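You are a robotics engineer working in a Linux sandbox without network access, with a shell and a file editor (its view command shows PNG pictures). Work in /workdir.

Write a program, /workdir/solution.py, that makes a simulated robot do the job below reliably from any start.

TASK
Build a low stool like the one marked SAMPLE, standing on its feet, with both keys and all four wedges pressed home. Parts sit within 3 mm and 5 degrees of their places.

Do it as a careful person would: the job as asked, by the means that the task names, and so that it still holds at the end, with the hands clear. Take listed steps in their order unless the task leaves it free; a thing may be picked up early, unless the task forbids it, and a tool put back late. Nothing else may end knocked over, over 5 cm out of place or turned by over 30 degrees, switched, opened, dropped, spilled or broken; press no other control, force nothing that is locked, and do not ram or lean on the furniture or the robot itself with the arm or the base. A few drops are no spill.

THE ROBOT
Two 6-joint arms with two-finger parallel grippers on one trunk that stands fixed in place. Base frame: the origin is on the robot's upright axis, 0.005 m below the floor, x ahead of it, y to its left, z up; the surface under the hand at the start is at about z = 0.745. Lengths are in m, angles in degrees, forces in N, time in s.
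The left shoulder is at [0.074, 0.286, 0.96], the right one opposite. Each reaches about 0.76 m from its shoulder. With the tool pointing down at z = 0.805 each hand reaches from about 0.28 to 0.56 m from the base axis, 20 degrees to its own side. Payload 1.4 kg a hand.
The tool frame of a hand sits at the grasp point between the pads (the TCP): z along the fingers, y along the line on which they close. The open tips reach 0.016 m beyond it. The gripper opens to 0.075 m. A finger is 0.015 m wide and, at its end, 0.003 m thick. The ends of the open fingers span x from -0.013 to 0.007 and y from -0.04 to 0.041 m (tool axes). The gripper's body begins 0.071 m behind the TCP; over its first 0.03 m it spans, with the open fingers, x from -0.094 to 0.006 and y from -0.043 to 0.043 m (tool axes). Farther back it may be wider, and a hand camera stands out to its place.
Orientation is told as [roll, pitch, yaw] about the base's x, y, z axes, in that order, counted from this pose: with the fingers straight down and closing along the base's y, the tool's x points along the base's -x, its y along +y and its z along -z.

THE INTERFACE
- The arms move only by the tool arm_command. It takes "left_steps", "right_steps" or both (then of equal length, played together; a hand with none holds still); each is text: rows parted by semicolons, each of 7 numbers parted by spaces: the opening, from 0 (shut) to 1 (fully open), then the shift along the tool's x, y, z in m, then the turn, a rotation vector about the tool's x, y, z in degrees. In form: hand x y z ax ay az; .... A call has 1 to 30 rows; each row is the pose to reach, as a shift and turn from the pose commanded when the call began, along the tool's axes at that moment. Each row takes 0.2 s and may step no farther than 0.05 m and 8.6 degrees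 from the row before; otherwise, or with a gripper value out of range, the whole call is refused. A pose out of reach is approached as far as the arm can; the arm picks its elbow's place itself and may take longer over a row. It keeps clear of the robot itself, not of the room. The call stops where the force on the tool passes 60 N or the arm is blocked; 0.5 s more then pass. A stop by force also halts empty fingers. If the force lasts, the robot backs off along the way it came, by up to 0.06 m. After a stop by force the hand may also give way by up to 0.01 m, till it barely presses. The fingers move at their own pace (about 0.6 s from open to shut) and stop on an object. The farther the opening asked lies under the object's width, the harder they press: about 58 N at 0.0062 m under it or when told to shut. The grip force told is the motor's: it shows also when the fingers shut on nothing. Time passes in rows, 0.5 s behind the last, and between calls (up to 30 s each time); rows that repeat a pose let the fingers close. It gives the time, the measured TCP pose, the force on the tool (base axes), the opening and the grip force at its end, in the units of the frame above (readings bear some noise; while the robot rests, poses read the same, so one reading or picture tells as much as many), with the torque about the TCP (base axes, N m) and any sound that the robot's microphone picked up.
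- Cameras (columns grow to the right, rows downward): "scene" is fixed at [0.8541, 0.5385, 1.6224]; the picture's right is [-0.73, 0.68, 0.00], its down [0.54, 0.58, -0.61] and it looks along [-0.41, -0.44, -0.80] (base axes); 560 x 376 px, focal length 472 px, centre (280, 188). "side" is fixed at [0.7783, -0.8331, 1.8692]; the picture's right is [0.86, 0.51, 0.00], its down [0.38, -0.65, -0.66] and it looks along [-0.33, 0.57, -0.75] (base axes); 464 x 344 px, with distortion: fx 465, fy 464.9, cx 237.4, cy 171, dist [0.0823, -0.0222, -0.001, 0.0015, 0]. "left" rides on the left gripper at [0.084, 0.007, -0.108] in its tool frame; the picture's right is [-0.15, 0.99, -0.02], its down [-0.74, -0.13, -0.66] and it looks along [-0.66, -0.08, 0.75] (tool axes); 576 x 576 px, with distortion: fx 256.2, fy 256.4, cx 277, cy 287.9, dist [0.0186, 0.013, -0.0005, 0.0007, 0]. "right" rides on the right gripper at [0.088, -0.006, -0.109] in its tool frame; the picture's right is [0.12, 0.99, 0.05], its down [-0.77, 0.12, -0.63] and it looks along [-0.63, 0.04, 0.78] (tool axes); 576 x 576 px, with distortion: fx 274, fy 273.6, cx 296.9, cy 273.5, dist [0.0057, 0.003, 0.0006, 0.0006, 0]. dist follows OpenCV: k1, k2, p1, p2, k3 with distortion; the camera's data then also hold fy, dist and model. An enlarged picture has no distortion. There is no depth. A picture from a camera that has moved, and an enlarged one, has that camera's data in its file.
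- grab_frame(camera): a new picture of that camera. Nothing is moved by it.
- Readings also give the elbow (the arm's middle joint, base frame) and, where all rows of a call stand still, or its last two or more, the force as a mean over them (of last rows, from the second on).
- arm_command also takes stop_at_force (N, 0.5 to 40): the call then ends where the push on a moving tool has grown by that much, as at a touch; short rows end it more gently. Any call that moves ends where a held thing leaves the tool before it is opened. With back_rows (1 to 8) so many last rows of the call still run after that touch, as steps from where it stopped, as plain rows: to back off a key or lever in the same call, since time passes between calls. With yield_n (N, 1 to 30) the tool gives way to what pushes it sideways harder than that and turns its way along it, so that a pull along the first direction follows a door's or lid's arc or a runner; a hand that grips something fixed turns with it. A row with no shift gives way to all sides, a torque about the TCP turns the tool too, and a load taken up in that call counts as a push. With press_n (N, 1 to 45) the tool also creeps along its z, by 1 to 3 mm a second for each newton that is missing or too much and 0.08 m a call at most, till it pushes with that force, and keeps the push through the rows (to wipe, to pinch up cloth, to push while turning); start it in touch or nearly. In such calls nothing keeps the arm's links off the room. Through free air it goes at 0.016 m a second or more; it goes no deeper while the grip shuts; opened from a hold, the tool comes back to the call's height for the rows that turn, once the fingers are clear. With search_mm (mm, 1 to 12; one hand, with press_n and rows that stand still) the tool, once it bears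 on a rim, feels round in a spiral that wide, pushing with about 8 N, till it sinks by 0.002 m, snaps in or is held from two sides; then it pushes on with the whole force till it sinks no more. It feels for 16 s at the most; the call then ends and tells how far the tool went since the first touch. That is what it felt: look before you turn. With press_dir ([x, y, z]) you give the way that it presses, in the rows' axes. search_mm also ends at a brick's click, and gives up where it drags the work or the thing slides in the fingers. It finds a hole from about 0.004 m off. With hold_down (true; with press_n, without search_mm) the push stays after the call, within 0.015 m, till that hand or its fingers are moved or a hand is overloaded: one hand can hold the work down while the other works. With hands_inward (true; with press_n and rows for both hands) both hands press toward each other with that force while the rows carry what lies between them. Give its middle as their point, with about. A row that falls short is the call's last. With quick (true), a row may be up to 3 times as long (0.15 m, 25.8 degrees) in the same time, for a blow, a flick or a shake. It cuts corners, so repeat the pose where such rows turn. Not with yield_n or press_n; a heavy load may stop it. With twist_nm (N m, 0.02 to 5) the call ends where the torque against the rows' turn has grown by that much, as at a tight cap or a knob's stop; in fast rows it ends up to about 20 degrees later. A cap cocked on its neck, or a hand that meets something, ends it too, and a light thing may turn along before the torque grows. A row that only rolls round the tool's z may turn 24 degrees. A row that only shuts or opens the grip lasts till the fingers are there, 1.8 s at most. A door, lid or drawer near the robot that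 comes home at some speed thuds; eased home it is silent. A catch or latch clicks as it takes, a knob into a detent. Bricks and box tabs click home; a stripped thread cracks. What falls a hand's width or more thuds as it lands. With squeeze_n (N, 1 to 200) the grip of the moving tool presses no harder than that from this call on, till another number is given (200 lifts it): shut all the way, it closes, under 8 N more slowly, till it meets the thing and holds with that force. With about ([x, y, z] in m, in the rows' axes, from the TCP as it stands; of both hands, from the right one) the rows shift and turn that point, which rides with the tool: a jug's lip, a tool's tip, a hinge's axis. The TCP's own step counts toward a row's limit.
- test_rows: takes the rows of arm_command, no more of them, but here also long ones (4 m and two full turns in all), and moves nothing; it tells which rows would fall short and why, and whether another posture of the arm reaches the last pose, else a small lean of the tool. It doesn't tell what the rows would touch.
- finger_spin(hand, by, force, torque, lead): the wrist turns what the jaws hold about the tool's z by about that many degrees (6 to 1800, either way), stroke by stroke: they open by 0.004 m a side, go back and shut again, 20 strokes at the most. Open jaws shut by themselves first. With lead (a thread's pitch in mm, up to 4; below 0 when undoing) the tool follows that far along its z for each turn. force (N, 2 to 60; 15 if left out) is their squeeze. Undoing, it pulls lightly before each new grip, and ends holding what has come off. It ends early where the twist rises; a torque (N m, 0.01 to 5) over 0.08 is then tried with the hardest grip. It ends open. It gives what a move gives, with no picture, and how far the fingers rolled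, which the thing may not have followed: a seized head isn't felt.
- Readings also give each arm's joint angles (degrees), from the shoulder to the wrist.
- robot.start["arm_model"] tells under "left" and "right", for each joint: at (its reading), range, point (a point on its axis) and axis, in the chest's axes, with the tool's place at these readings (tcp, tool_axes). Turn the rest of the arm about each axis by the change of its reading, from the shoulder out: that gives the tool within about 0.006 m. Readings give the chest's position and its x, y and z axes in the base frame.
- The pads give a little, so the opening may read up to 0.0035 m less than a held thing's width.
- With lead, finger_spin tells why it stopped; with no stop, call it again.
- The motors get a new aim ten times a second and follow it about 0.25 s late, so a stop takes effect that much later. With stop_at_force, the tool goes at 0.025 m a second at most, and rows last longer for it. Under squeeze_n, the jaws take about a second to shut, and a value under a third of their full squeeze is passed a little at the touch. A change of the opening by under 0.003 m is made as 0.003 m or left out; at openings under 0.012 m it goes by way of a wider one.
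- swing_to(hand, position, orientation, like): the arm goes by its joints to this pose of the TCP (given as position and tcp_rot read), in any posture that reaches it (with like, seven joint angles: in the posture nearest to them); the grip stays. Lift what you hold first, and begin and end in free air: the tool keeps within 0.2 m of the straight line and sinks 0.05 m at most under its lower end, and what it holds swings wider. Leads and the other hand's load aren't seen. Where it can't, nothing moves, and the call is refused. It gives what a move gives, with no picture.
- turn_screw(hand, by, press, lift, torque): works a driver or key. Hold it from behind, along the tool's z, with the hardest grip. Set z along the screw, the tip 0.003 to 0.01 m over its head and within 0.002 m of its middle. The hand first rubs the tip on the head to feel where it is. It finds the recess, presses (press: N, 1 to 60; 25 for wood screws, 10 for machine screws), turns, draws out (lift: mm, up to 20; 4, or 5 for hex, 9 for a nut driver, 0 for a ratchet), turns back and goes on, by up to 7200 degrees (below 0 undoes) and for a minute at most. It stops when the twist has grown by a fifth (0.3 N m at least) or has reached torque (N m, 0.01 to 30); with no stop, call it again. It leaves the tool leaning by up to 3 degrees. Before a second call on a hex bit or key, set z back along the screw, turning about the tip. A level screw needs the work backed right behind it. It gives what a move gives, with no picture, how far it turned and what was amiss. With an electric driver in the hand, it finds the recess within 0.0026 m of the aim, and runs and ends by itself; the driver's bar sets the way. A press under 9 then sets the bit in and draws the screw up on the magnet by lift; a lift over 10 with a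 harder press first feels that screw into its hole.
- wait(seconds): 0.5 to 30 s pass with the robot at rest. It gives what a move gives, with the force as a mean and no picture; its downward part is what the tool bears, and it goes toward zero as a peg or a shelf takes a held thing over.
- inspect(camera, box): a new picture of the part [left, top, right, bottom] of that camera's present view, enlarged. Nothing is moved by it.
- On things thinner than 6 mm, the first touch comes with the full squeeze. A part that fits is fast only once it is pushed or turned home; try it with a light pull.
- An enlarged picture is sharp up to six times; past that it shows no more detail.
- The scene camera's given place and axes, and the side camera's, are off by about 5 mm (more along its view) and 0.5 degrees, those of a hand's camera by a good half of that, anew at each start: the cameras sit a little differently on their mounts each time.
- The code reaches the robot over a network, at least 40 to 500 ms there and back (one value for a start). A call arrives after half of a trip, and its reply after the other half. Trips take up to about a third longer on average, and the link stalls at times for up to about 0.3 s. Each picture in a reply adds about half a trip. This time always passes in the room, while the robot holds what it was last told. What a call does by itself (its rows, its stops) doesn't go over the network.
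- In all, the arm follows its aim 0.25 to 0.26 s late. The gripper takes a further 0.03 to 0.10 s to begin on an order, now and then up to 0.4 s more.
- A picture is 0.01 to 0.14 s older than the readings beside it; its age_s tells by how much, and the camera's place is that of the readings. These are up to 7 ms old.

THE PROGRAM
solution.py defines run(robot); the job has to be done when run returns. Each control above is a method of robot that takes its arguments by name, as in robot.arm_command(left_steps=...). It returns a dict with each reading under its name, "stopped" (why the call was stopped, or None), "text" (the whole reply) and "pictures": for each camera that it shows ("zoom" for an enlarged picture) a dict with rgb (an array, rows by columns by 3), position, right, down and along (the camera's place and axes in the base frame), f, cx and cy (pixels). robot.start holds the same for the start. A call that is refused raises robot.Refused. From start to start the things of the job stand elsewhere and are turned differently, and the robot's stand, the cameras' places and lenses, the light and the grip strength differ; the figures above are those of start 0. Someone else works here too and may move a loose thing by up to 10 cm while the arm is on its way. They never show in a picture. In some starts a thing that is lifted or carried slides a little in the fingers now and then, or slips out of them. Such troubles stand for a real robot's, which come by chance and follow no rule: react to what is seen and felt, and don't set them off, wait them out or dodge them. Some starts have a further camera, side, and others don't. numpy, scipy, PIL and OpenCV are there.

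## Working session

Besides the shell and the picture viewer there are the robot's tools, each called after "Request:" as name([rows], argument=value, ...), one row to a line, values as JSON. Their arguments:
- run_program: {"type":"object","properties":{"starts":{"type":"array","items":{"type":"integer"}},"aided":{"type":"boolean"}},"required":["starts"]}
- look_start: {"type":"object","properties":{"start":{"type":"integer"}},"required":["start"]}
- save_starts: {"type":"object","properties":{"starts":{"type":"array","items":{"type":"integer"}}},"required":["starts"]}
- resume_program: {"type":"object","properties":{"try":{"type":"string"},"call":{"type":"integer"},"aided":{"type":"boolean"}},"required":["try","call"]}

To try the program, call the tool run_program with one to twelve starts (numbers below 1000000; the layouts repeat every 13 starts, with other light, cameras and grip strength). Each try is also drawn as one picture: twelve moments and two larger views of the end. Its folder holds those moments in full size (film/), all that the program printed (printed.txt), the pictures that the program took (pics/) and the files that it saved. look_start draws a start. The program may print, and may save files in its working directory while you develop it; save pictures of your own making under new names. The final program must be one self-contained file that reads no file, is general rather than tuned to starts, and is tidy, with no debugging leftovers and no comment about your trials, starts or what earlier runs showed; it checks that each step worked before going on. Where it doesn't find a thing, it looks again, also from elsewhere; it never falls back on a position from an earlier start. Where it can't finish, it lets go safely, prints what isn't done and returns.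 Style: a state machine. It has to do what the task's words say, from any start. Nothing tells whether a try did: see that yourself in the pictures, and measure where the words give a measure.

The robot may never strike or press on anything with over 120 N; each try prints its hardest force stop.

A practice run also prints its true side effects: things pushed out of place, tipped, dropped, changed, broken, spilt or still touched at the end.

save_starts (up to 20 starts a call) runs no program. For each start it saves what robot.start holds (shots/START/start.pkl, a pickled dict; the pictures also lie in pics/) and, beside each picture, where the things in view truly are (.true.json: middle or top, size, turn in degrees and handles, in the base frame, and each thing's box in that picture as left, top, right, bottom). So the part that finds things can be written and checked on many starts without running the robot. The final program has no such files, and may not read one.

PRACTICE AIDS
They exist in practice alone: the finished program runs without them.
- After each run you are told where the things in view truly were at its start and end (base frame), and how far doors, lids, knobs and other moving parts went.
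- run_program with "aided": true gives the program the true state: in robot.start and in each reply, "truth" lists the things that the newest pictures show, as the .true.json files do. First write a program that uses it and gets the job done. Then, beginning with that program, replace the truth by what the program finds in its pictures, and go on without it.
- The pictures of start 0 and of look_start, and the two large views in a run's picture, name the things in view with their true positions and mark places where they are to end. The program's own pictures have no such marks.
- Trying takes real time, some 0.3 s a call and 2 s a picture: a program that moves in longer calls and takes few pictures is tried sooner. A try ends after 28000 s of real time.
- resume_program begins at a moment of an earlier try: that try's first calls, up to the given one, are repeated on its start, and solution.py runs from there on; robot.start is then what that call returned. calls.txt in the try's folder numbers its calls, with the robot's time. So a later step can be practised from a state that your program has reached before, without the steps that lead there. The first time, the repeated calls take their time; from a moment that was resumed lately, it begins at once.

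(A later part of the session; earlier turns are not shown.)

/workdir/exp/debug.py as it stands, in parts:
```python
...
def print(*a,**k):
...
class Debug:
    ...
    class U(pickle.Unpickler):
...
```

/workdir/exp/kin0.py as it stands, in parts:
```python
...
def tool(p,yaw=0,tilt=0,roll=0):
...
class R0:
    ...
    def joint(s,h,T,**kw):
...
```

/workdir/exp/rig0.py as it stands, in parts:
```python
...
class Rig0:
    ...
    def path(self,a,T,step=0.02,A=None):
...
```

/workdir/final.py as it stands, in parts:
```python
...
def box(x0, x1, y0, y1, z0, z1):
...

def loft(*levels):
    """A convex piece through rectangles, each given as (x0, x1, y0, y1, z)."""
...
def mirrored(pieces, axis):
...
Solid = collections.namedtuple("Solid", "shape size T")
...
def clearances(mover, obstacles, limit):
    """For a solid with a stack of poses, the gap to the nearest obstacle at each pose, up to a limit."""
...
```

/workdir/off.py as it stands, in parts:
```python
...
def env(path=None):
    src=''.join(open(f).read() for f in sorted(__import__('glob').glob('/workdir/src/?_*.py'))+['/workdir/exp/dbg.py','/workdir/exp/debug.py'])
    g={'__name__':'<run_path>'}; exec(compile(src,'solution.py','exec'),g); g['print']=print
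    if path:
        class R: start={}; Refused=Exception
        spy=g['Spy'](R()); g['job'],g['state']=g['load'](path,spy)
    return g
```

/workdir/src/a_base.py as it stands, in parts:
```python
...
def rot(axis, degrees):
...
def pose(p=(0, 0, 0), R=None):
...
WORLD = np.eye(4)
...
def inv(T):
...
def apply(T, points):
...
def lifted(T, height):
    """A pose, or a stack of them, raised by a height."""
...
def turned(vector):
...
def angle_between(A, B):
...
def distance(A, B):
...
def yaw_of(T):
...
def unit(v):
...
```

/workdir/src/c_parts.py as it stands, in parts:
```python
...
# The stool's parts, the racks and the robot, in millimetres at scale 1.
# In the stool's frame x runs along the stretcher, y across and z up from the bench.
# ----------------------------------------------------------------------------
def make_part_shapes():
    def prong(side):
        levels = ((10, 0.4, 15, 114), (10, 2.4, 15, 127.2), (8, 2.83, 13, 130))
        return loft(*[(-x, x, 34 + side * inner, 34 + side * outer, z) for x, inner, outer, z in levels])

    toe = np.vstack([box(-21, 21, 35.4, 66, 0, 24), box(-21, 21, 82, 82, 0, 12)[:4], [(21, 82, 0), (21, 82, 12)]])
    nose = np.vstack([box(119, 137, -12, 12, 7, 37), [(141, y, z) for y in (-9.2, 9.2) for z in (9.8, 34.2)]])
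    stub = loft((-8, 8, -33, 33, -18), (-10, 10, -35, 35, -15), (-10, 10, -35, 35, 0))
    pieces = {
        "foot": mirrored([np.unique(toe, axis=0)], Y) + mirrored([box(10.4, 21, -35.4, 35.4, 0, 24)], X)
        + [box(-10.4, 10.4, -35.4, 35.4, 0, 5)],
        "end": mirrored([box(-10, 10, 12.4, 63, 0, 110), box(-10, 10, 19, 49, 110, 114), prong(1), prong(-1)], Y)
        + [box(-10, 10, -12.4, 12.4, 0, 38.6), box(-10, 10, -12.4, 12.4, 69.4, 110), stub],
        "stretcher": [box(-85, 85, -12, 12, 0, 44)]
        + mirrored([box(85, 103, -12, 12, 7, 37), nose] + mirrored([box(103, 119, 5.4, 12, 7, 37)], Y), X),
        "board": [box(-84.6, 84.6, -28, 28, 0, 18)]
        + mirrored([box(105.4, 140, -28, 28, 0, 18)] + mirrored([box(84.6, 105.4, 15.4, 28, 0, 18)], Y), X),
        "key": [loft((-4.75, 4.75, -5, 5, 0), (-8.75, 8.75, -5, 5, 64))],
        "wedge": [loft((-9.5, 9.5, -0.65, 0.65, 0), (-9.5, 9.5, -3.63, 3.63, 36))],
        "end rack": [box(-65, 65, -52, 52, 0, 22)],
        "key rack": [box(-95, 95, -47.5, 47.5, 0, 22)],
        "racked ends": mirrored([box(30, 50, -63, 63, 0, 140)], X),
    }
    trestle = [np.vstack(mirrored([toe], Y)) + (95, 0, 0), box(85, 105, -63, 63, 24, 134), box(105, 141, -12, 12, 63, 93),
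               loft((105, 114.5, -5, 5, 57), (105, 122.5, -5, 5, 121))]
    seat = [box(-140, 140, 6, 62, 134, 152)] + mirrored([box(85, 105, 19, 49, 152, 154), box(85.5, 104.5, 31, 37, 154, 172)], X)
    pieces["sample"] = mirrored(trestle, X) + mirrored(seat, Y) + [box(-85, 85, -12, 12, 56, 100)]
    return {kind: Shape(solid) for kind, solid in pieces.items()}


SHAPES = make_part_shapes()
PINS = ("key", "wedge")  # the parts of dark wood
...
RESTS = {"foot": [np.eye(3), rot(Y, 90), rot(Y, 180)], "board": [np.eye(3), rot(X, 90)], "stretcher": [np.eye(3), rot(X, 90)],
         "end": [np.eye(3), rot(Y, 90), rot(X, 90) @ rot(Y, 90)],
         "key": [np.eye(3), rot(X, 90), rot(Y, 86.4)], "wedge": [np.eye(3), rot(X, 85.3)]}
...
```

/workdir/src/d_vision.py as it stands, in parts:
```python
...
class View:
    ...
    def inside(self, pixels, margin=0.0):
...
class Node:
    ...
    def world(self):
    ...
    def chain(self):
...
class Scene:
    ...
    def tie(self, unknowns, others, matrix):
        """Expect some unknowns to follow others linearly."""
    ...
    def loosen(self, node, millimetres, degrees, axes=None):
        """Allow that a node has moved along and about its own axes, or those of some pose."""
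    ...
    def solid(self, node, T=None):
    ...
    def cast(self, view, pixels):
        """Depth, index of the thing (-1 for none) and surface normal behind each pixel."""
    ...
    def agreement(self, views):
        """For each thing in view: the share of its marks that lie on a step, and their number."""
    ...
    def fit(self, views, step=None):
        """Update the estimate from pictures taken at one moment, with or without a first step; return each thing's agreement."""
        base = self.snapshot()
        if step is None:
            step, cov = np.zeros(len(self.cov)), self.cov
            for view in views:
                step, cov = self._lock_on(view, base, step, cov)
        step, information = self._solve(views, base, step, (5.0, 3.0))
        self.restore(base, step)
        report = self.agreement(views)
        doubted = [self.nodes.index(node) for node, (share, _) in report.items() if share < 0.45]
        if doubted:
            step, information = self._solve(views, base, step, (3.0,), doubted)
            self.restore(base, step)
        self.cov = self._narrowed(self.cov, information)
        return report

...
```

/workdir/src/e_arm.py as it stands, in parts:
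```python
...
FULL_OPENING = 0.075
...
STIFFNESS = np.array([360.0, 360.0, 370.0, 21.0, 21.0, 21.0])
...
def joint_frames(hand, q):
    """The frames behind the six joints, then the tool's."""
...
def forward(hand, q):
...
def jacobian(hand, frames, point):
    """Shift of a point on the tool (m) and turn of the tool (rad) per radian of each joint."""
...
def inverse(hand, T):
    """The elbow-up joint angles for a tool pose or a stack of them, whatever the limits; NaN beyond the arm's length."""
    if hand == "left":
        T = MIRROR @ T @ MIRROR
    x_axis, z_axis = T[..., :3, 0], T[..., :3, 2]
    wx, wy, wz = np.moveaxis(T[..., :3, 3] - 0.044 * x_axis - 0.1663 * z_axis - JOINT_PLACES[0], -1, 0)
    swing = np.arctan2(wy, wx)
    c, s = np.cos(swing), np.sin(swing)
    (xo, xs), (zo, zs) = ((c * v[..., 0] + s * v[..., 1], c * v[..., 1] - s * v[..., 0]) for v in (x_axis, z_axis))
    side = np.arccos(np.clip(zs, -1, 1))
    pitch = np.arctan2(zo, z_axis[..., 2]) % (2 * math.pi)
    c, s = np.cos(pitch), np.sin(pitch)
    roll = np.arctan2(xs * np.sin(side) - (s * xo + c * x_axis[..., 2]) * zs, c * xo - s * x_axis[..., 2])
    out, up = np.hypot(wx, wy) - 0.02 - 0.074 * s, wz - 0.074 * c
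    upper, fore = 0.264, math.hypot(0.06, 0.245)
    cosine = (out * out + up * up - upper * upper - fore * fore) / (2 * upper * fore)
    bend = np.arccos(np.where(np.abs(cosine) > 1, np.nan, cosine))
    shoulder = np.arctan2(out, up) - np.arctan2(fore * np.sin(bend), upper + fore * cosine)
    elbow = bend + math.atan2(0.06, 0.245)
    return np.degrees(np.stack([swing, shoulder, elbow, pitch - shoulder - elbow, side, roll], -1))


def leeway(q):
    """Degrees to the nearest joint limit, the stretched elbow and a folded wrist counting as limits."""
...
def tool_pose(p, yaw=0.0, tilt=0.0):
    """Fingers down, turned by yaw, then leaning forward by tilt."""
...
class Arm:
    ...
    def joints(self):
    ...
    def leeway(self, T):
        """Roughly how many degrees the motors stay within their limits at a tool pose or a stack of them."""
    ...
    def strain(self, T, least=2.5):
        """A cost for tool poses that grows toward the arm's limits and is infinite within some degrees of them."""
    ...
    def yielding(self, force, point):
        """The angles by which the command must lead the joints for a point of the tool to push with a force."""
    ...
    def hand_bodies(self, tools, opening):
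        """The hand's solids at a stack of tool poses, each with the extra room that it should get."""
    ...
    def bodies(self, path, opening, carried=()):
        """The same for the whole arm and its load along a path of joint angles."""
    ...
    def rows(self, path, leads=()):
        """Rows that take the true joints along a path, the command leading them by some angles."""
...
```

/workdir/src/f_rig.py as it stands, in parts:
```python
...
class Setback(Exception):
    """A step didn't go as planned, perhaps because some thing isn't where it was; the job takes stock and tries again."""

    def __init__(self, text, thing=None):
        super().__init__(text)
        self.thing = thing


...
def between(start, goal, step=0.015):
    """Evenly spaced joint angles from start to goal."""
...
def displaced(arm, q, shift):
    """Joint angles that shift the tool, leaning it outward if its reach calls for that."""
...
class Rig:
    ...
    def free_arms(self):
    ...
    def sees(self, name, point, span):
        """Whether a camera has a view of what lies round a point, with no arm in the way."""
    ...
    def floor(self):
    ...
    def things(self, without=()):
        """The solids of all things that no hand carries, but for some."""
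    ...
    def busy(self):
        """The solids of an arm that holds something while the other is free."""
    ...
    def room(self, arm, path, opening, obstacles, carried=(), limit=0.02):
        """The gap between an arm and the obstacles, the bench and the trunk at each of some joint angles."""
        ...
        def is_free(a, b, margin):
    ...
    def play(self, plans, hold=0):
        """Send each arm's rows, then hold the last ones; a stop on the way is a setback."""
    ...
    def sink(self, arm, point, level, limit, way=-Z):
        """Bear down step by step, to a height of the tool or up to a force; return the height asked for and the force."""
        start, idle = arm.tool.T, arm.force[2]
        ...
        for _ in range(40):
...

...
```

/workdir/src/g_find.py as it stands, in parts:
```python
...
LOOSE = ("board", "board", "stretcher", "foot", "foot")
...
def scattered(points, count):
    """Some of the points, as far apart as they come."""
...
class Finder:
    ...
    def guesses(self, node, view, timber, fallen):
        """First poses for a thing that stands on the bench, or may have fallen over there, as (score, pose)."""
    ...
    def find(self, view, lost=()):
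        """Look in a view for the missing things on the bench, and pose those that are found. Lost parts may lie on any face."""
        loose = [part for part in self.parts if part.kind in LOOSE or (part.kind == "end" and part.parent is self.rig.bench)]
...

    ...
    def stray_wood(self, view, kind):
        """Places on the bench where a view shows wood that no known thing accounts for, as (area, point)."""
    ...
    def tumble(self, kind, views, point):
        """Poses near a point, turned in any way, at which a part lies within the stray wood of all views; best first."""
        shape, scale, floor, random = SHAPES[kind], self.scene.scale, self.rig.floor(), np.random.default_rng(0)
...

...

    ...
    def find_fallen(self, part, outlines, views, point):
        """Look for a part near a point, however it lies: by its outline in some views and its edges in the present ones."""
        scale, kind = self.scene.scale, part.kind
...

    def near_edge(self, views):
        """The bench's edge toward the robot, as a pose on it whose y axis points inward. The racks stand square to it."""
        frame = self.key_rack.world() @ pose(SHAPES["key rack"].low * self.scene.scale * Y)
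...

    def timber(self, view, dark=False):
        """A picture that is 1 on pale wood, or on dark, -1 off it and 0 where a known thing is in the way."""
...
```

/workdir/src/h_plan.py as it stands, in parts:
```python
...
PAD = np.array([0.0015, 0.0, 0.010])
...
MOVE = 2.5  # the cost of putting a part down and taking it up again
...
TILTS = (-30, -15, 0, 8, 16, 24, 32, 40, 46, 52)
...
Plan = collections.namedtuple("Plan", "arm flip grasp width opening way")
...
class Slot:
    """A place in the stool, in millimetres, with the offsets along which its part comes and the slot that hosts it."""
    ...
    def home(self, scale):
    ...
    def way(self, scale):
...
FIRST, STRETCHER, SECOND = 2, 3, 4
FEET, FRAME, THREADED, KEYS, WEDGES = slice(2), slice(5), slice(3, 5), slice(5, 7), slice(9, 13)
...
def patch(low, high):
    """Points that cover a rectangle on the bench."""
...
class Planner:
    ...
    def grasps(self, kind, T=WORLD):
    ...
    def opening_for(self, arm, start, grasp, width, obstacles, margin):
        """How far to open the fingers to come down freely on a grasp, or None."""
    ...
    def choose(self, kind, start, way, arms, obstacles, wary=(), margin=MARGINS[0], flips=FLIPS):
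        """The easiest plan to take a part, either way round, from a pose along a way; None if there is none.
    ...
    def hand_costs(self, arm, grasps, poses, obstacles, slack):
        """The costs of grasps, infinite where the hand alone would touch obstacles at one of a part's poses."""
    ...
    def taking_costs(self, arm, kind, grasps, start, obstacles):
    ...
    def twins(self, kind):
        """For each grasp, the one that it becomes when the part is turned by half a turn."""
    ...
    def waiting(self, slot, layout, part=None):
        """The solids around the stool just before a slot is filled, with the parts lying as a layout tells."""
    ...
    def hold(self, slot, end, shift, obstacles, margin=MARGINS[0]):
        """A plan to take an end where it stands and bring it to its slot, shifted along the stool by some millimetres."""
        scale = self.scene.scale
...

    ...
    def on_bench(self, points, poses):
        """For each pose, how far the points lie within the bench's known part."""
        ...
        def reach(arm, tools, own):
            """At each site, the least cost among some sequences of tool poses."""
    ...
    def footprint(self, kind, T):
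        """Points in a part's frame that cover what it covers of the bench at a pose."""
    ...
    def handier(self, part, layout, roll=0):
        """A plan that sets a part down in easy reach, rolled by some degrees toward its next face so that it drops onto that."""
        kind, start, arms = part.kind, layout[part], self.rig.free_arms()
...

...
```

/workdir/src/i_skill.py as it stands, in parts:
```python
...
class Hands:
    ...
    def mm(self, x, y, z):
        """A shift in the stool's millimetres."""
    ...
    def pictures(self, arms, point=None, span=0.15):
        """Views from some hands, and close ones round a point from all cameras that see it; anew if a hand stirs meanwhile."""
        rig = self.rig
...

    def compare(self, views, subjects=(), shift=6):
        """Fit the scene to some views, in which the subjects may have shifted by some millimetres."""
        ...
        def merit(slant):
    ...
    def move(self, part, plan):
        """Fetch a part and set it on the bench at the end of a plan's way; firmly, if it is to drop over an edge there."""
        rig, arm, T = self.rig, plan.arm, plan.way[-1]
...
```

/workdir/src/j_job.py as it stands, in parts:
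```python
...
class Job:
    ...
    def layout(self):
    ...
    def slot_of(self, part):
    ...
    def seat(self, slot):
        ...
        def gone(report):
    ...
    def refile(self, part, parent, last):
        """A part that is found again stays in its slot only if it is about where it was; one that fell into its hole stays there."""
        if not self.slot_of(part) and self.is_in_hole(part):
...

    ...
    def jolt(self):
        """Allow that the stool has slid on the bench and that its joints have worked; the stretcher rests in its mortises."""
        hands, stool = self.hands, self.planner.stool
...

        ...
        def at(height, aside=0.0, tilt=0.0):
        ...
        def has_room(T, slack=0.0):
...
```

```bash
cd /workdir && cat > wrap.txt <<'EOF'
@c_parts.py
<    trestle = [np.vstack(mirrored([toe], Y)) + (95, 0, 0), box(85, 105, -63, 63, 24, 134), box(105, 141, -12, 12, 63, 93),
<               loft((105, 114.5, -5, 5, 57), (105, 122.5, -5, 5, 121))]
<    seat = [box(-140, 140, 6, 62, 134, 152)] + mirrored([box(85, 105, 19, 49, 152, 154), box(85.5, 104.5, 31, 37, 154, 172)], X)
>    trestle = [np.vstack(mirrored([toe], Y)) + (95, 0, 0), box(85, 105, -63, 63, 24, 134),
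>               box(105, 141, -12, 12, 63, 93), loft((105, 114.5, -5, 5, 57), (105, 122.5, -5, 5, 121))]
>    wedged = [box(85, 105, 19, 49, 152, 154), box(85.5, 104.5, 31, 37, 154, 172)]
>    seat = [box(-140, 140, 6, 62, 134, 152)] + mirrored(wedged, X)

<RESTS = {"foot": [np.eye(3), rot(Y, 90), rot(Y, 180)], "board": [np.eye(3), rot(X, 90)], "stretcher": [np.eye(3), rot(X, 90)],
<         "end": [np.eye(3), rot(Y, 90), rot(X, 90) @ rot(Y, 90)],
>RESTS = {"foot": [np.eye(3), rot(Y, 90), rot(Y, 180)], "end": [np.eye(3), rot(Y, 90), rot(X, 90) @ rot(Y, 90)],
>         "board": [np.eye(3), rot(X, 90)], "stretcher": [np.eye(3), rot(X, 90)],

@d_vision.py
<        sense = np.where(woody * m.wood[:, None] < 0, 0.15, 1.0) * np.where(change[..., 0] * m.lit[:, None] < 0, 0.4, 1.0)
>        sense = (np.where(woody * m.wood[:, None] < 0, 0.15, 1.0)
>                 * np.where(change[..., 0] * m.lit[:, None] < 0, 0.4, 1.0))

<        """Update the estimate from pictures taken at one moment, with or without a first step; return each thing's agreement."""
>        """Update the estimate from simultaneous views, perhaps from a first step on; return each thing's agreement."""

@e_arm.py
<    """The elbow-up joint angles for a tool pose or a stack of them, whatever the limits; NaN beyond the arm's length."""
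>    """The elbow-up joint angles for a tool pose or a stack of them, whatever the limits; NaN if too far away."""

<        scene.tie(self.skew[:3], self.errors, -jacobian(hand, joint_frames(hand, inverse(hand, usual)), usual[:3, 3])[:3])
>        effect = jacobian(hand, joint_frames(hand, inverse(hand, usual)), usual[:3, 3])
>        scene.tie(self.skew[:3], self.errors, -effect[:3])

<    def yielding(self, force, point):
>    def levers(self, point):
>        """The shift of a point of the tool per radian of each joint."""
>        return jacobian(self.hand, joint_frames(self.hand, self.joints()), point)[:3]
>
>    def yielding(self, force, point):

<        return np.degrees(jacobian(self.hand, joint_frames(self.hand, self.joints()), point)[:3].T @ force / STIFFNESS)
>        return np.degrees(self.levers(point).T @ force / STIFFNESS)

<        return lifted(T, -jacobian(self.hand, joint_frames(self.hand, self.joints()), point)[2] @ np.radians(lead)), lead
>        return lifted(T, -self.levers(point)[2] @ np.radians(lead)), lead

@f_rig.py
<    """A step didn't go as planned, perhaps because some thing isn't where it was; the job takes stock and tries again."""
>    """A step didn't go as planned, perhaps because a thing has moved; the job takes stock and tries again."""

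<            middle = np.clip((lens["cx"] + lens["f"] * x / depth, lens["cy"] + lens["f"] * y / depth), half, size - half)
>            pixel = lens["cx"] + lens["f"] * x / depth, lens["cy"] + lens["f"] * y / depth
>            middle = np.clip(pixel, half, size - half)

<        return np.sum(view.inside(pixels, 5) & (local[:, 2] > 0.03) & (self.scene.cast(view, pixels)[0] > local[:, 2] - span / 2)) >= 2
>        unhidden = self.scene.cast(view, pixels)[0] > local[:, 2] - span / 2
>        return np.sum(view.inside(pixels, 5) & (local[:, 2] > 0.03) & unhidden) >= 2

<        options = []
<        for arm in self.free_arms():
<            draws = self.random.uniform((-0.3, -0.3, -180, -20), (0.3, 0.3, 180, 70), (1500, 4))
<            tools = np.array([tool_pose((*point[:2] + (x, y), self.floor() + 0.22), yaw, tilt) for x, y, yaw, tilt in draws])
<            for T in tools[arm.leeway(tools) > 8]:
<                camera = T @ arm.camera.T
<                sight = point - camera[:3, 3]
<                if unit(sight) @ camera[:3, 2] > 0.8 and self.room(arm, [inverse(arm.hand, T)], FULL_OPENING, things)[0] > 0.015:
<                    own = [Solid(shape, size, poses[0]) for (shape, size, poses), _ in arm.hand_bodies(T[None], FULL_OPENING)]
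<                    depths = np.min([shape.cast(apply(inv(U), camera[:3, 3]) / size, (around - camera[:3, 3]) @ U[:3, :3] / size)[0]
<                                     for shape, size, U in things + own], axis=0)
<                    options.append((np.mean(depths > 0.95) - np.linalg.norm(sight), arm, T, unit(sight)))
<        chosen = []
<        while options and len(chosen) < count:
<            chosen.append(max(options, key=lambda option: option[0] + min([np.linalg.norm(option[3] - other[3]) for other in chosen] + [0.8])))
>        options, chosen = [], []
>
>        def share_seen(eye, solids):
>            depths = [shape.cast(apply(inv(T), eye) / size, (around - eye) @ T[:3, :3] / size)[0]
>                      for shape, size, T in solids]
>            return np.mean(np.min(depths, axis=0) > 0.95)
>
>        def merit(option):
>            return option[0] + min([np.linalg.norm(option[3] - other[3]) for other in chosen] + [0.8])
>
>        for arm in self.free_arms():
>            draws = self.random.uniform((-0.3, -0.3, -180, -20), (0.3, 0.3, 180, 70), (1500, 4))
>            tools = np.array([tool_pose((*point[:2] + (x, y), self.floor() + 0.22), *turn) for x, y, *turn in draws])
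>            for T in tools[arm.leeway(tools) > 8]:
>                camera, q = T @ arm.camera.T, inverse(arm.hand, T)
>                sight = point - camera[:3, 3]
>                if unit(sight) @ camera[:3, 2] > 0.8 and self.room(arm, [q], FULL_OPENING, things)[0] > 0.015:
>                    own = [body._replace(T=body.T[0]) for body, _ in arm.hand_bodies(T[None], FULL_OPENING)]
>                    worth = share_seen(camera[:3, 3], things + own) - np.linalg.norm(sight)
>                    options.append((worth, arm, T, unit(sight)))
>        while options and len(chosen) < count:
>            chosen.append(max(options, key=merit))

<        def is_free(a, b, margin):
<            path = between(a, b)
<            for part in (path[2::5], path):
<                tools = [forward(hand, q) for q in part]
<                need = np.min([[gap - 0.002 + 0.15 * distance(T, end) for T in tools] for gap, end in zip(at_ends, ends)], axis=0)
<                if len(part) and np.any(self.room(arm, part, opening, obstacles, carried, margin) < np.minimum(need, margin) - 1e-6):
>        def needed(T, margin):
>            """Near its ends, a route needs no more room than there is at them."""
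>            return min(margin, *(gap - 0.002 + 0.15 * distance(T, end) for gap, end in zip(at_ends, ends))) - 1e-6
>
>        def is_free(a, b, margin):
>            path = between(a, b)
>            for part in (path[2::5], path):
>                need = [needed(forward(hand, q), margin) for q in part]
>                if len(part) and np.any(self.room(arm, part, opening, obstacles, carried, margin) < need):

<                stops = [displaced(arm, q, (level - T[2, 3]) * Z) for q, T in zip((start, goal), ends) if level > T[2, 3]]
>                stops = [displaced(arm, q, (level - T[2, 3]) * Z)
>                         for q, T in zip((start, goal), ends) if level > T[2, 3]]

<                middle = (first + last) / 2 + (attempt > 20) * self.random.normal((0, -20, 5, 0, 0, 0), (15, 15, 20, 20, 10, 30))
>                detour = self.random.normal((0, -20, 5, 0, 0, 0), (15, 15, 20, 20, 10, 30))
>                middle = (first + last) / 2 + (attempt > 20) * detour

<        return arm.rows(np.vstack(legs), np.vstack([np.linspace(*pair, len(leg) + 1)[1:] for pair, leg in zip(leads, legs)]))
>        leads = [np.linspace(*pair, len(leg) + 1)[1:] for pair, leg in zip(leads, legs)]
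>        return arm.rows(np.vstack(legs), np.vstack(leads))

<        """Bear down step by step, to a height of the tool or up to a force; return the height asked for and the force."""
>        """Bear down in steps, to a height of the tool or up to a force; return the height asked for and the force."""

<            self.play({arm: [(aim, 0 * arm.lean) for aim in np.linspace(arm.aim, arm.q + rebound * (arm.q - arm.aim), 5)[1:]]
<                       for arm in arms}, 2)
>            aims = {arm: np.linspace(arm.aim, arm.q + rebound * (arm.q - arm.aim), 5)[1:] for arm in arms}
>            self.play({arm: [(aim, 0 * arm.lean) for aim in aims[arm]] for arm in arms}, 2)

@g_find.py
<          "key rack": [("key", (x, 27.5, 4)) for x in (-25, 35)] + [("wedge", (x, -27.5, 8)) for x in (-72, -24, 24, 72)]}
>          "key rack": [("key", (x, 27.5, 4)) for x in (-25, 35)]
>          + [("wedge", (x, -27.5, 8)) for x in (-72, -24, 24, 72)]}

<    border = np.vstack([np.linspace(a, b, 40) for a, b in itertools.pairwise([(x, y), (-x, y), (-x, -y), (x, -y), (x, y)])])
<    ring = scattered(border, 32)
>    sides = itertools.pairwise([(x, y), (-x, y), (-x, -y), (x, -y), (x, y)])
>    ring = scattered(np.vstack([np.linspace(a, b, 40) for a, b in sides]), 32)

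<        rests = [np.eye(3)] + [rot(Z, yaw) @ rest for rest in (RESTS[node.kind][1:] if fallen else ()) for yaw in (0, 180)]
>        rests = [np.eye(3)]
>        if fallen:
>            rests += [rot(Z, yaw) @ rest for rest in RESTS[node.kind][1:] for yaw in (0, 180)]

<        """Look in a view for the missing things on the bench, and pose those that are found. Lost parts may lie on any face."""
<        loose = [part for part in self.parts if part.kind in LOOSE or (part.kind == "end" and part.parent is self.rig.bench)]
>        """Look in a view for the missing things on the bench and pose those found. Lost parts may lie on any face."""
>        loose = [part for part in self.parts
>                 if part.kind in LOOSE or (part.kind == "end" and part.parent is self.rig.bench)]

<        guesses = [(*guess, node) for node in nodes
<                   for guess in self.guesses(node, view, timber, node in lost)]
>        guesses = [(*guess, node) for node in nodes for guess in self.guesses(node, view, timber, node in lost)]

<        mask = cv2.morphologyEx(np.uint8(self.timber(view, kind in PINS) > 0.3), cv2.MORPH_OPEN, np.ones((3, 3), np.uint8))
>        mask = np.uint8(self.timber(view, kind in PINS) > 0.3)
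>        mask = cv2.morphologyEx(mask, cv2.MORPH_OPEN, np.ones((3, 3), np.uint8))

<        points, areas = camera[:3, 3] + depths[:, None] * rays, stats[1:, cv2.CC_STAT_AREA] * (depths / view.focal[0]) ** 2
>        points = camera[:3, 3] + depths[:, None] * rays
>        areas = stats[1:, cv2.CC_STAT_AREA] * (depths / view.focal[0]) ** 2

<        """Poses near a point, turned in any way, at which a part lies within the stray wood of all views; best first."""
>        """Poses near a point, turned in any way, at which a part lies in the stray wood of all views; best first."""

<            turns = np.repeat(turns, 20, axis=0) @ turned(steps[..., 3:].reshape(-1, 3) * (0.5 + np.ptp(cloud, axis=0) / radius))
>            twists = steps[..., 3:].reshape(-1, 3) * (0.5 + np.ptp(cloud, axis=0) / radius)
>            turns = np.repeat(turns, 20, axis=0) @ turned(twists)

<                if scores[index].max() > 0.15 and all(distance(twin, U) > radius / 4 or angle_between(twin, U) > 25 for U in found):
>                is_new = all(distance(twin, U) > radius / 4 or angle_between(twin, U) > 25 for U in found)
>                if is_new and scores[index].max() > 0.15:

<        """Look for a part near a point, however it lies: by its outline in some views and its edges in the present ones."""
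>        """Look for a part near a point, however it lies: by its outline in some views and its edges in the newest."""

<        """The bench's edge toward the robot, as a pose on it whose y axis points inward. The racks stand square to it."""
>        """The bench's near edge, to which the racks stand square, as a pose on it whose y axis points inward."""

<            return sum(values.sum(1) / (np.abs(values).sum(1) + 0.25 * values.shape[1]) for values in (inner, -ring)) / 1.6
>            return sum(hits.sum(1) / (np.abs(hits).sum(1) + 0.25 * hits.shape[1]) for hits in (inner, -ring)) / 1.6

@h_plan.py
<        return all(clearances(Solid(finger, 1.0, T[None] @ pose(side * opening / 2 * Y)), [Solid(SHAPES[kind], scale, lie)], 0.002) > 0.0015
<                   for side, finger in fingers.items())
>        jaws = (Solid(finger, 1.0, T[None] @ pose(side * opening / 2 * Y)) for side, finger in fingers.items())
>        return all(clearances(jaw, [Solid(SHAPES[kind], scale, lie)], 0.002) > 0.0015 for jaw in jaws)

<        found.append((tool_pose((x / 1000, 0, 0), yaw, tilt) @ pose(np.negative(tip)), 0.0, (x / 6) ** 2 + (tilt / 32) ** 2))
>        T = tool_pose((x / 1000, 0, 0), yaw, tilt) @ pose(np.negative(tip))
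>        found.append((T, 0.0, (x / 6) ** 2 + (tilt / 32) ** 2))

<    found = [(tool_pose((0, 0, 0), yaw, tilt) @ pose(-PAD), 0.056, (tilt / 32) ** 2) for yaw in (90, 270) for tilt in TILTS]
>    found = [(tool_pose((0, 0, 0), yaw, tilt) @ pose(-PAD), 0.056, (tilt / 32) ** 2)
>             for yaw in (90, 270) for tilt in TILTS]

<    keys = [Slot("key", (109.8 * side, 0, 59.6), (0, 0, 44), (0, 0, 24), lean=3.6 * side, host=stretcher) for side in (-1, 1)]
>    keys = [Slot("key", (109.8 * side, 0, 59.6), (0, 0, 44), (0, 0, 24), lean=3.6 * side, host=stretcher)
>            for side in (-1, 1)]

<    wedges = [Slot("wedge", (end.place[0], y, 138), (0, 0, 24), (0, 0, 6), host=end) for end in (first, second) for y in (-34, 34)]
>    wedges = [Slot("wedge", (end.place[0], y, 138), (0, 0, 24), (0, 0, 6), host=end)
>              for end in (first, second) for y in (-34, 34)]

<            options += [(costs[g], arm, flip, flip @ grasps.T[g], grasps.width[g]) for g in np.flatnonzero(np.isfinite(costs))]
>            options += [(cost, arm, flip, flip @ T, width)
>                        for cost, T, width in zip(costs, grasps.T, grasps.width) if np.isfinite(cost)]

<        best = np.inf, None
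>        best, around = (np.inf, None), [*obstacles, *wary, self.solid(kind, start)]

<                opening = self.opening_for(arm, start @ flip, grasp, width, [*obstacles, *wary, self.solid(kind, start)], margin)
>                opening = self.opening_for(arm, start @ flip, grasp, width, around, margin)

<            options = [(cost + strain, arm, T, width) for arm in self.rig.free_arms() for strain, T, width, cost
<                       in zip(arm.strain(way[:, None] @ grasps.T, margin.leeway).max(0), *grasps) if np.isfinite(strain)]
>            strains = {arm: arm.strain(way[:, None] @ grasps.T, margin.leeway).max(0) for arm in self.rig.free_arms()}
>            options = [(cost + strain, arm, T, width) for arm in strains
>                       for strain, T, width, cost in zip(strains[arm], *grasps) if np.isfinite(strain)]

<                if self.rig.room(arm, inverse(arm.hand, way @ T), width, obstacles, limit=0.003).min() > 0.0015 + margin.room:
>                path = inverse(arm.hand, way @ T)
>                if self.rig.room(arm, path, width, obstacles, limit=0.003).min() > 0.0015 + margin.room:

<        kinds, gone = {other.kind for other in self.slots[count:]}, [other.part for other in self.slots[:count]] + [part]
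>        kinds = {other.kind for other in self.slots[count:]}
>        gone = [other.part for other in self.slots[:count]] + [part]

<        """A plan to take an end where it stands and bring it to its slot, shifted along the stool by some millimetres."""
>        """A plan to bring an end from where it stands to its slot, shifted along the stool by some millimetres."""

<        x, y, yaw = (axis.ravel() for axis in np.meshgrid(np.arange(0.2, 0.65, 0.015), np.arange(-0.3, 0.31, 0.015), np.arange(0, 360, 10)))
>        grid = np.meshgrid(np.arange(0.2, 0.65, 0.015), np.arange(-0.3, 0.31, 0.015), np.arange(0, 360, 10))
>        x, y, yaw = (axis.ravel() for axis in grid)

<                taking = np.min([self.taking_costs(arm, slot.kind, grasps, layout[part], self.waiting(slot, around, part))
<                                 for part in (kin if slot.kind in LOOSE else kin[:1])], axis=0)
<                taking = np.minimum(taking, taking[self.twins(slot.kind)]) - grasps.cost
<                options.append(reach(arm, tools, placing + (np.minimum(taking, MOVE) if slot.kind in LOOSE else taking)))
>                taking = np.min([self.taking_costs(arm, slot.kind, layout[part], self.waiting(slot, around, part))
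>                                 for part in (kin if slot.kind in LOOSE else kin[:1])], axis=0)
>                taking = np.minimum(taking, taking[self.twins(slot.kind)]) - grasps.cost
>                options.append(reach(arm, tools, placing + np.minimum(taking, MOVE if slot.kind in LOOSE else np.inf)))

<    def taking_costs(self, arm, kind, grasps, start, obstacles):
<        poses = np.array([start, lifted(start, 0.02), lifted(start, 0.045)])
>    def taking_costs(self, arm, kind, start, obstacles):
>        """The costs of each grasp on a part that lies at a pose among obstacles."""
>        grasps, poses = self.grasps(kind, start), np.array([start, lifted(start, 0.02), lifted(start, 0.045)])

<        bring = np.min([(lying[arm] + self.taking_costs(arm, kind, grasps, start, others)).min(1) for arm in arms], axis=0)
>        bring = np.min([(lying[arm] + self.taking_costs(arm, kind, start, others)).min(1) for arm in arms], axis=0)

<            later = np.where(off_site > 0.022, np.max(onward, axis=0) + crowding + 0.05 / np.maximum(off_site, 0.01), np.inf)
>            nearness = np.where(off_site > 0.022, 0.05 / np.maximum(off_site, 0.01), np.inf)
>            later = np.max(onward, axis=0) + crowding + nearness

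<                    plan = self.choose(kind, start, np.array([lifted(spot, 0.04), spot]), arms, others, self.rig.busy(), margin)
>                    plan = self.choose(kind, start, way_down(spot), arms, others, self.rig.busy(), margin)

<            later = crowding + np.min([(lying[arm] + (lying[arm] + later[:, None]).min(0, initial=np.inf)).min(1) for arm in arms], axis=0)
>            by_grasp = {arm: (lying[arm] + later[:, None]).min(0, initial=np.inf) for arm in arms}
>            later = crowding + np.min([(lying[arm] + by_grasp[arm]).min(1) for arm in arms], axis=0)

<def patch(low, high):
>def way_down(spot):
>    return np.array([lifted(spot, 0.04), spot])
>
>
>def patch(low, high):

<        """A plan that sets a part down in easy reach, rolled by some degrees toward its next face so that it drops onto that."""
>        """A plan that sets a part down in easy reach, rolled by some degrees so that it drops onto its next face."""

<            costs = (self.taking_costs(arm, kind, grasps, start, others) + self.hand_costs(arm, grasps, spots[:1], [], 0.002)
>            costs = (self.taking_costs(arm, kind, start, others) + self.hand_costs(arm, grasps, spots[:1], [], 0.002)

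<        if any(np.isfinite(self.taking_costs(arm, kind, grasps, start, others)).any() for arm in arms):
>        if any(np.isfinite(self.taking_costs(arm, kind, start, others)).any() for arm in arms):

<                free = (clearances(self.solid(kind, spots), others, 0.02) > 0.018) & (self.on_bench(self.footprint(kind, start), spots) > 0)
>                free = ((clearances(self.solid(kind, spots), others, 0.02) > 0.018)
>                        & (self.on_bench(self.footprint(kind, start), spots) > 0))

<                return Plan(arm, inv(start) @ swung[-1], grasp, width, FULL_OPENING, np.array([lifted(spot, 0.04), spot]))
>                return Plan(arm, inv(start) @ swung[-1], grasp, width, FULL_OPENING, way_down(spot))

@i_skill.py
<            self.scene.loosen(node, millimetres * np.array([1, 0.05, 1]), millimetres * np.array([0.1, 1.4, 0.1]), holder.tool.T)
<        else:
<            self.scene.loosen(node, millimetres * np.array([1, 1, 0]), millimetres * np.array([0, 0, 0.5]), WORLD)
>            self.scene.loosen(node, *millimetres * np.array([(1, 0.05, 1), (0.1, 1.4, 0.1)]), holder.tool.T)
>        else:
>            self.scene.loosen(node, *millimetres * np.array([(1, 1, 0), (0, 0, 0.5)]), WORLD)

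<        """Views from some hands, and close ones round a point from all cameras that see it; anew if a hand stirs meanwhile."""
>        """Views from some hands, and close ones round a point from all cameras that see it; anew if a hand stirs."""

<        close = [name for name, camera in rig.cameras.items()
<                 if point is not None and distance(camera.world(), pose(point)) > 1.1 * span and rig.sees(name, point, span)]
>        close = [name for name, camera in rig.cameras.items() if point is not None
>                 and distance(camera.world(), pose(point)) > 1.1 * span and rig.sees(name, point, span)]

<            if all(distance(arm.tool.T, T) < 0.0002 and angle_between(arm.tool.T, T) < 0.04 for arm, T in zip(arms, tools)):
>            if all(is_near(arm.tool.T, T, 0.0002, 0.04) for arm, T in zip(arms, tools)):

<            if all(clearances(body, wary, 0.07)[0] > 0.06 for body, _ in arm.bodies([inverse(arm.hand, T)], FULL_OPENING)):
<                break
<        if distance(arm.tool.T, T) > 0.04 or angle_between(arm.tool.T, T) > 10:
>            bodies = arm.bodies([inverse(arm.hand, T)], FULL_OPENING)
>            if all(clearances(body, wary, 0.07)[0] > 0.06 for body, _ in bodies):
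>                break
>        if not is_near(arm.tool.T, T, 0.04, 10):

<        """Fetch a part and set it on the bench at the end of a plan's way; firmly, if it is to drop over an edge there."""
>        """Fetch a part and set it on the bench at the end of a plan's way; firmly, if it is to drop over an edge."""

@a_base.py
<def yaw_of(T):
>def is_near(A, B, metres, degrees):
>    return distance(A, B) < metres and angle_between(A, B) < degrees
>
>
>def yaw_of(T):

@g_find.py
<                is_new = all(distance(twin, U) > radius / 4 or angle_between(twin, U) > 25 for U in found)
<                if is_new and scores[index].max() > 0.15:
>                if scores[index].max() > 0.15 and not any(is_near(twin, U, radius / 4, 25) for U in found):

@h_plan.py
<            if len(tried) < 40 and all(distance(site, T) > 0.025 or angle_between(site, T) > 15 for T in tried):
>            if len(tried) < 40 and not any(is_near(site, T, 0.025, 15) for T in tried):

@j_job.py
<            self.progress, self.stalled = (progress, 0) if progress > self.progress else (self.progress, self.stalled + 1)
>            self.stalled = 0 if progress > self.progress else self.stalled + 1
>            self.progress = max(progress, self.progress)

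<            fitting = {"end": self.set_end, "stretcher": self.fit_stretcher, "key": self.start_pin, "wedge": self.start_pin,
<                       "board": self.lay_board}
>            fitting = {"end": self.set_end, "stretcher": self.fit_stretcher, "board": self.lay_board,
>                       "key": self.start_pin, "wedge": self.start_pin}

<            for node in gone(self.hands.compare(views, [node for node in shifted_things if self.rig.bench in node.chain()], 30)):
>            standing = [node for node in shifted_things if self.rig.bench in node.chain()]
>            for node in gone(self.hands.compare(views, standing, 30)):

<        fast = [arm.load for arm in self.rig.arms.values()] + list(self.hands.towed) + [slot.part for slot in self.slots[FRAME] if self.threaded]
<        if part in self.parts and part.shape and part not in fast:
>        held = [arm.load for arm in self.rig.arms.values()] + list(self.hands.towed)
>        framed = [slot.part for slot in self.slots[FRAME] if self.threaded]
>        if part in self.parts and part.shape and part not in held + framed:

<        """A part that is found again stays in its slot only if it is about where it was; one that fell into its hole stays there."""
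>        """A part found again keeps its slot only if it is about where it was; one that fell into its hole fills it."""

<        slot, stayed = self.slot_of(part), distance(T, last) < 0.012 and angle_between(T, last) < 15
>        slot, stayed = self.slot_of(part), is_near(T, last, 0.012, 15)

<        strays = sorted((stray for view in views for stray in finder.stray_wood(view, thing.kind)), key=lambda stray: -stray[0])
>        strays = [stray for view in views for stray in finder.stray_wood(view, thing.kind)]
>        strays.sort(key=lambda stray: -stray[0])

<            return distance(slot.part.world(), T) > 0.003 or angle_between(slot.part.world(), T) > 5
>            return not is_near(slot.part.world(), T, 0.003, 5)

<        lines = ["%s: %s" % (fault, ", ".join(thing.kind for thing in things)) for fault, things in faults.items() if things]
>        lines = ["%s: %s" % (fault, ", ".join(thing.kind for thing in things))
>                 for fault, things in faults.items() if things]

<        homes = {end.host: self.home(end.host) for end in (self.slots[FIRST], self.slots[SECOND]) if end.host.part and not end.part}
<        return [slot for slot, T in homes.items() if distance(slot.part.world(), T) > 0.015 or angle_between(slot.part.world(), T) > 12]
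>        bare = [end.host for end in (self.slots[FIRST], self.slots[SECOND]) if end.host.part and not end.part]
>        return [slot for slot in bare if not is_near(slot.part.world(), self.home(slot), 0.015, 12)]

<        return [np.sign(slot.place[0]) * (inv(self.home(slot, self.slots[STRETCHER])) @ slot.part.world() @ self.hands.mm(0, 0, 54))[0, 3]
>        stretcher, mortise = self.slots[STRETCHER], self.hands.mm(0, 0, 54)
>        return [np.sign(slot.place[0]) * (inv(self.home(slot, stretcher)) @ slot.part.world() @ mortise)[0, 3]

<        """Allow that the stool has slid on the bench and that its joints have worked; the stretcher rests in its mortises."""
>        """Allow that the stool has slid and that its joints have worked; the stretcher rests in its mortises."""

<            return self.seat(slot) @ pose(gap * X) @ hands.mm(*height * Z + aside * tight) @ pose(R=rot(np.cross(Z, tight), tilt))
>            tip = self.seat(slot) @ pose(gap * X) @ hands.mm(*height * Z + aside * tight)
>            return tip @ pose(R=rot(np.cross(Z, tight), tilt))

<            return arm.leeway(tool) > 1 and rig.room(arm, [inverse(arm.hand, tool)], arm.gripped + slack, rig.things())[0] > 0.001
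>            return (arm.leeway(tool) > 1
>                    and rig.room(arm, [inverse(arm.hand, tool)], arm.gripped + slack, rig.things())[0] > 0.001)

<        tilts = [next((side * tilt for tilt in (11, 8, 5) if has_room(at(rim - 5, 0, side * tilt))), 2 * side) for side in (1, -1)]
>        tilts = [next((side * tilt for tilt in (11, 8, 5) if has_room(at(rim - 5, 0, side * tilt))), 2 * side)
>                 for side in (1, -1)]
EOF
cat > patch.py <<'EOF'
"""usage: patch.py file ; blocks of <old / >new lines, parted by blank lines; @name picks the src file"""
import sys
f=None
for block in open(sys.argv[1]).read().split('\n\n'):
    L=block.strip('\n').split('\n')
    if L[0].startswith('@'): f='/workdir/src/'+L.pop(0)[1:]
    old=''.join(l[1:]+'\n' for l in L if l[0]=='<'); new=''.join(l[1:]+'\n' for l in L if l[0]=='>')
    s=open(f).read()
    if s.count(old)!=1: print('FAILED',f,s.count(old),old[:100]); continue
    open(f,'w').write(s.replace(old,new))
EOF
python3 patch.py wrap.txt; ./mkfinal.sh; awk 'length>120 {print FNR": "$0}' final.py; grep -n "taking_costs" src/*.py exp/*.py t*.py | cut -c1-150
```

```text
3205 final.py
3069:         """Put shut fingertips just over a key or wedge; return the arm, and its tool's pose by the height over the head."""
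src/h_plan.py:226:    def taking_costs(self, arm, kind, start, obstacles):
src/h_plan.py:320:                taking = np.min([self.taking_costs(arm, slot.kind, layout[part], self.waiting(slot, around, part))
src/h_plan.py:467:        bring = np.min([(lying[arm] + self.taking_costs(arm, kind, start, others)).min(1) for arm in arms], axis=0)
src/h_plan.py:505:            costs = (self.taking_costs(arm, kind, start, others) + self.hand_costs(arm, grasps, spots[:1], [], 0.002)
src/h_plan.py:518:        if any(np.isfinite(self.taking_costs(arm, kind, start, others)).any() for arm in arms):
t61.py:6:tk=pl.taking_costs(arm,'end',gr,start,others)
t62.py:20:tk=pl.taking_costs(arm,'end',gr,start,others)
```

```bash
cd /workdir && ls && wc -l src/*.py && cat mkfinal.sh && cat mkd.sh && sed -n 1,60p src/a_base.py
```

```text
D.json
__pycache__
a.pkl
a.txt
all_scene.png
b.pkl
b.txt
c.pkl
cases.txt
e1.py
e10.py
e11.py
e12.py
e13.py
e14.py
e15.py
e16.py
e17.py
e18.py
e2.py
e3.py
e4.py
e5.py
e6.py
e7.py
e8.py
e9.py
ed.py
errs.py
exp
fin.py
final.py
fitdims.py
k0.py
kf.py
lint.py
looks.py
m.png
m2.png
mk.sh
mkd.sh
mkfinal.sh
mkx.sh
mont.py
o1.txt
o2.txt
off.py
p1.py
p10.py
p11.py
p12.py
p13.py
p14.py
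p2.py
p3.py
p4.py
p5.py
p6.py
p7.py
p8.py
p9.py
patch.py
pics
replay.py
runs
shots
solution.py
src
src_v1
src_v2
src_v3
src_v4
src_v5
src_v6
src_v7
start0
t1.py
t10.py
t11.py
t12.py
t13.py
t14.py
t15.py
t16.py
t17.py
t18.py
t2.py
t20.py
t21.py
t22.py
t23.py
t24.py
t25.py
t26.py
t27.py
t28.py
t3.py
t30.py
t31.py
t4.py
t40.py
t41.py
t42.py
t43.py
t44.py
t5.py
t50.py
t51.py
t52.py
t53.py
t6.py
t60.py
t61.py
t62.py
t63.py
t64.py
t65.py
t66.py
t67.py
t7.py
t8.py
t9.py
tr.py
wrap.txt
    98 src/a_base.py
   122 src/b_shape.py
   121 src/c_parts.py
   449 src/d_vision.py
   266 src/e_arm.py
   331 src/f_rig.py
   265 src/g_find.py
   537 src/h_plan.py
   260 src/i_skill.py
   797 src/j_job.py
  3246 total
#!/bin/bash
cd /workdir; cat src/?_*.py | grep -v '^\s*if DEBUG' > final.py
python3 -m py_compile final.py && python3 lint.py final.py; grep -n DEBUG final.py; wc -l final.py
[ "$1" = use ] && cp final.py solution.py
true
#!/bin/bash
# debug build; optional arg: state pickles (space separated) to resume from
cd /workdir; cat src/?_*.py exp/dbg.py exp/debug.py > solution.py
if [ -n "$1" ]; then echo "RESUME='$(realpath $1 | tr '\n' ' ')'" >> solution.py; fi
shift; for f in "$@"; do cat $f >> solution.py; done
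python3 -m py_compile solution.py
import collections
import contextlib
import copy
import functools
import itertools
import math

import cv2
import numpy as np
from scipy.spatial import ConvexHull
from scipy.spatial.transform import Rotation

# ----------------------------------------------------------------------------
# Poses (4 x 4 matrices)
# ----------------------------------------------------------------------------

HANDS = ("left", "right")
X, Y, Z = np.eye(3)
DOWN = np.diag([-1.0, 1.0, -1.0])


def rot(axis, degrees):
    return Rotation.from_rotvec(np.radians(degrees) * np.asarray(axis, float)).as_matrix()


def pose(p=(0, 0, 0), R=None):
    T = np.eye(4)
    T[:3, 3] = p
    if R is not None:
        T[:3, :3] = R
    return T


WORLD = np.eye(4)
HALF_TURN = pose(R=rot(Z, 180))


def flat_pose(x, y, z, yaw):
    return pose((x, y, z), rot(Z, yaw))


def inv(T):
    return pose(-T[:3, :3].T @ T[:3, 3], T[:3, :3].T)


def apply(T, points):
    return np.asarray(points, float) @ T[:3, :3].T + T[:3, 3]


def shifted(T, shift):
    return pose(T[:3, 3] + shift, T[:3, :3])


def lifted(T, height):
    """A pose, or a stack of them, raised by a height."""
    return pose(height * Z) @ T


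def rotvec(R):
    return Rotation.from_matrix(R[:3, :3]).as_rotvec()
```

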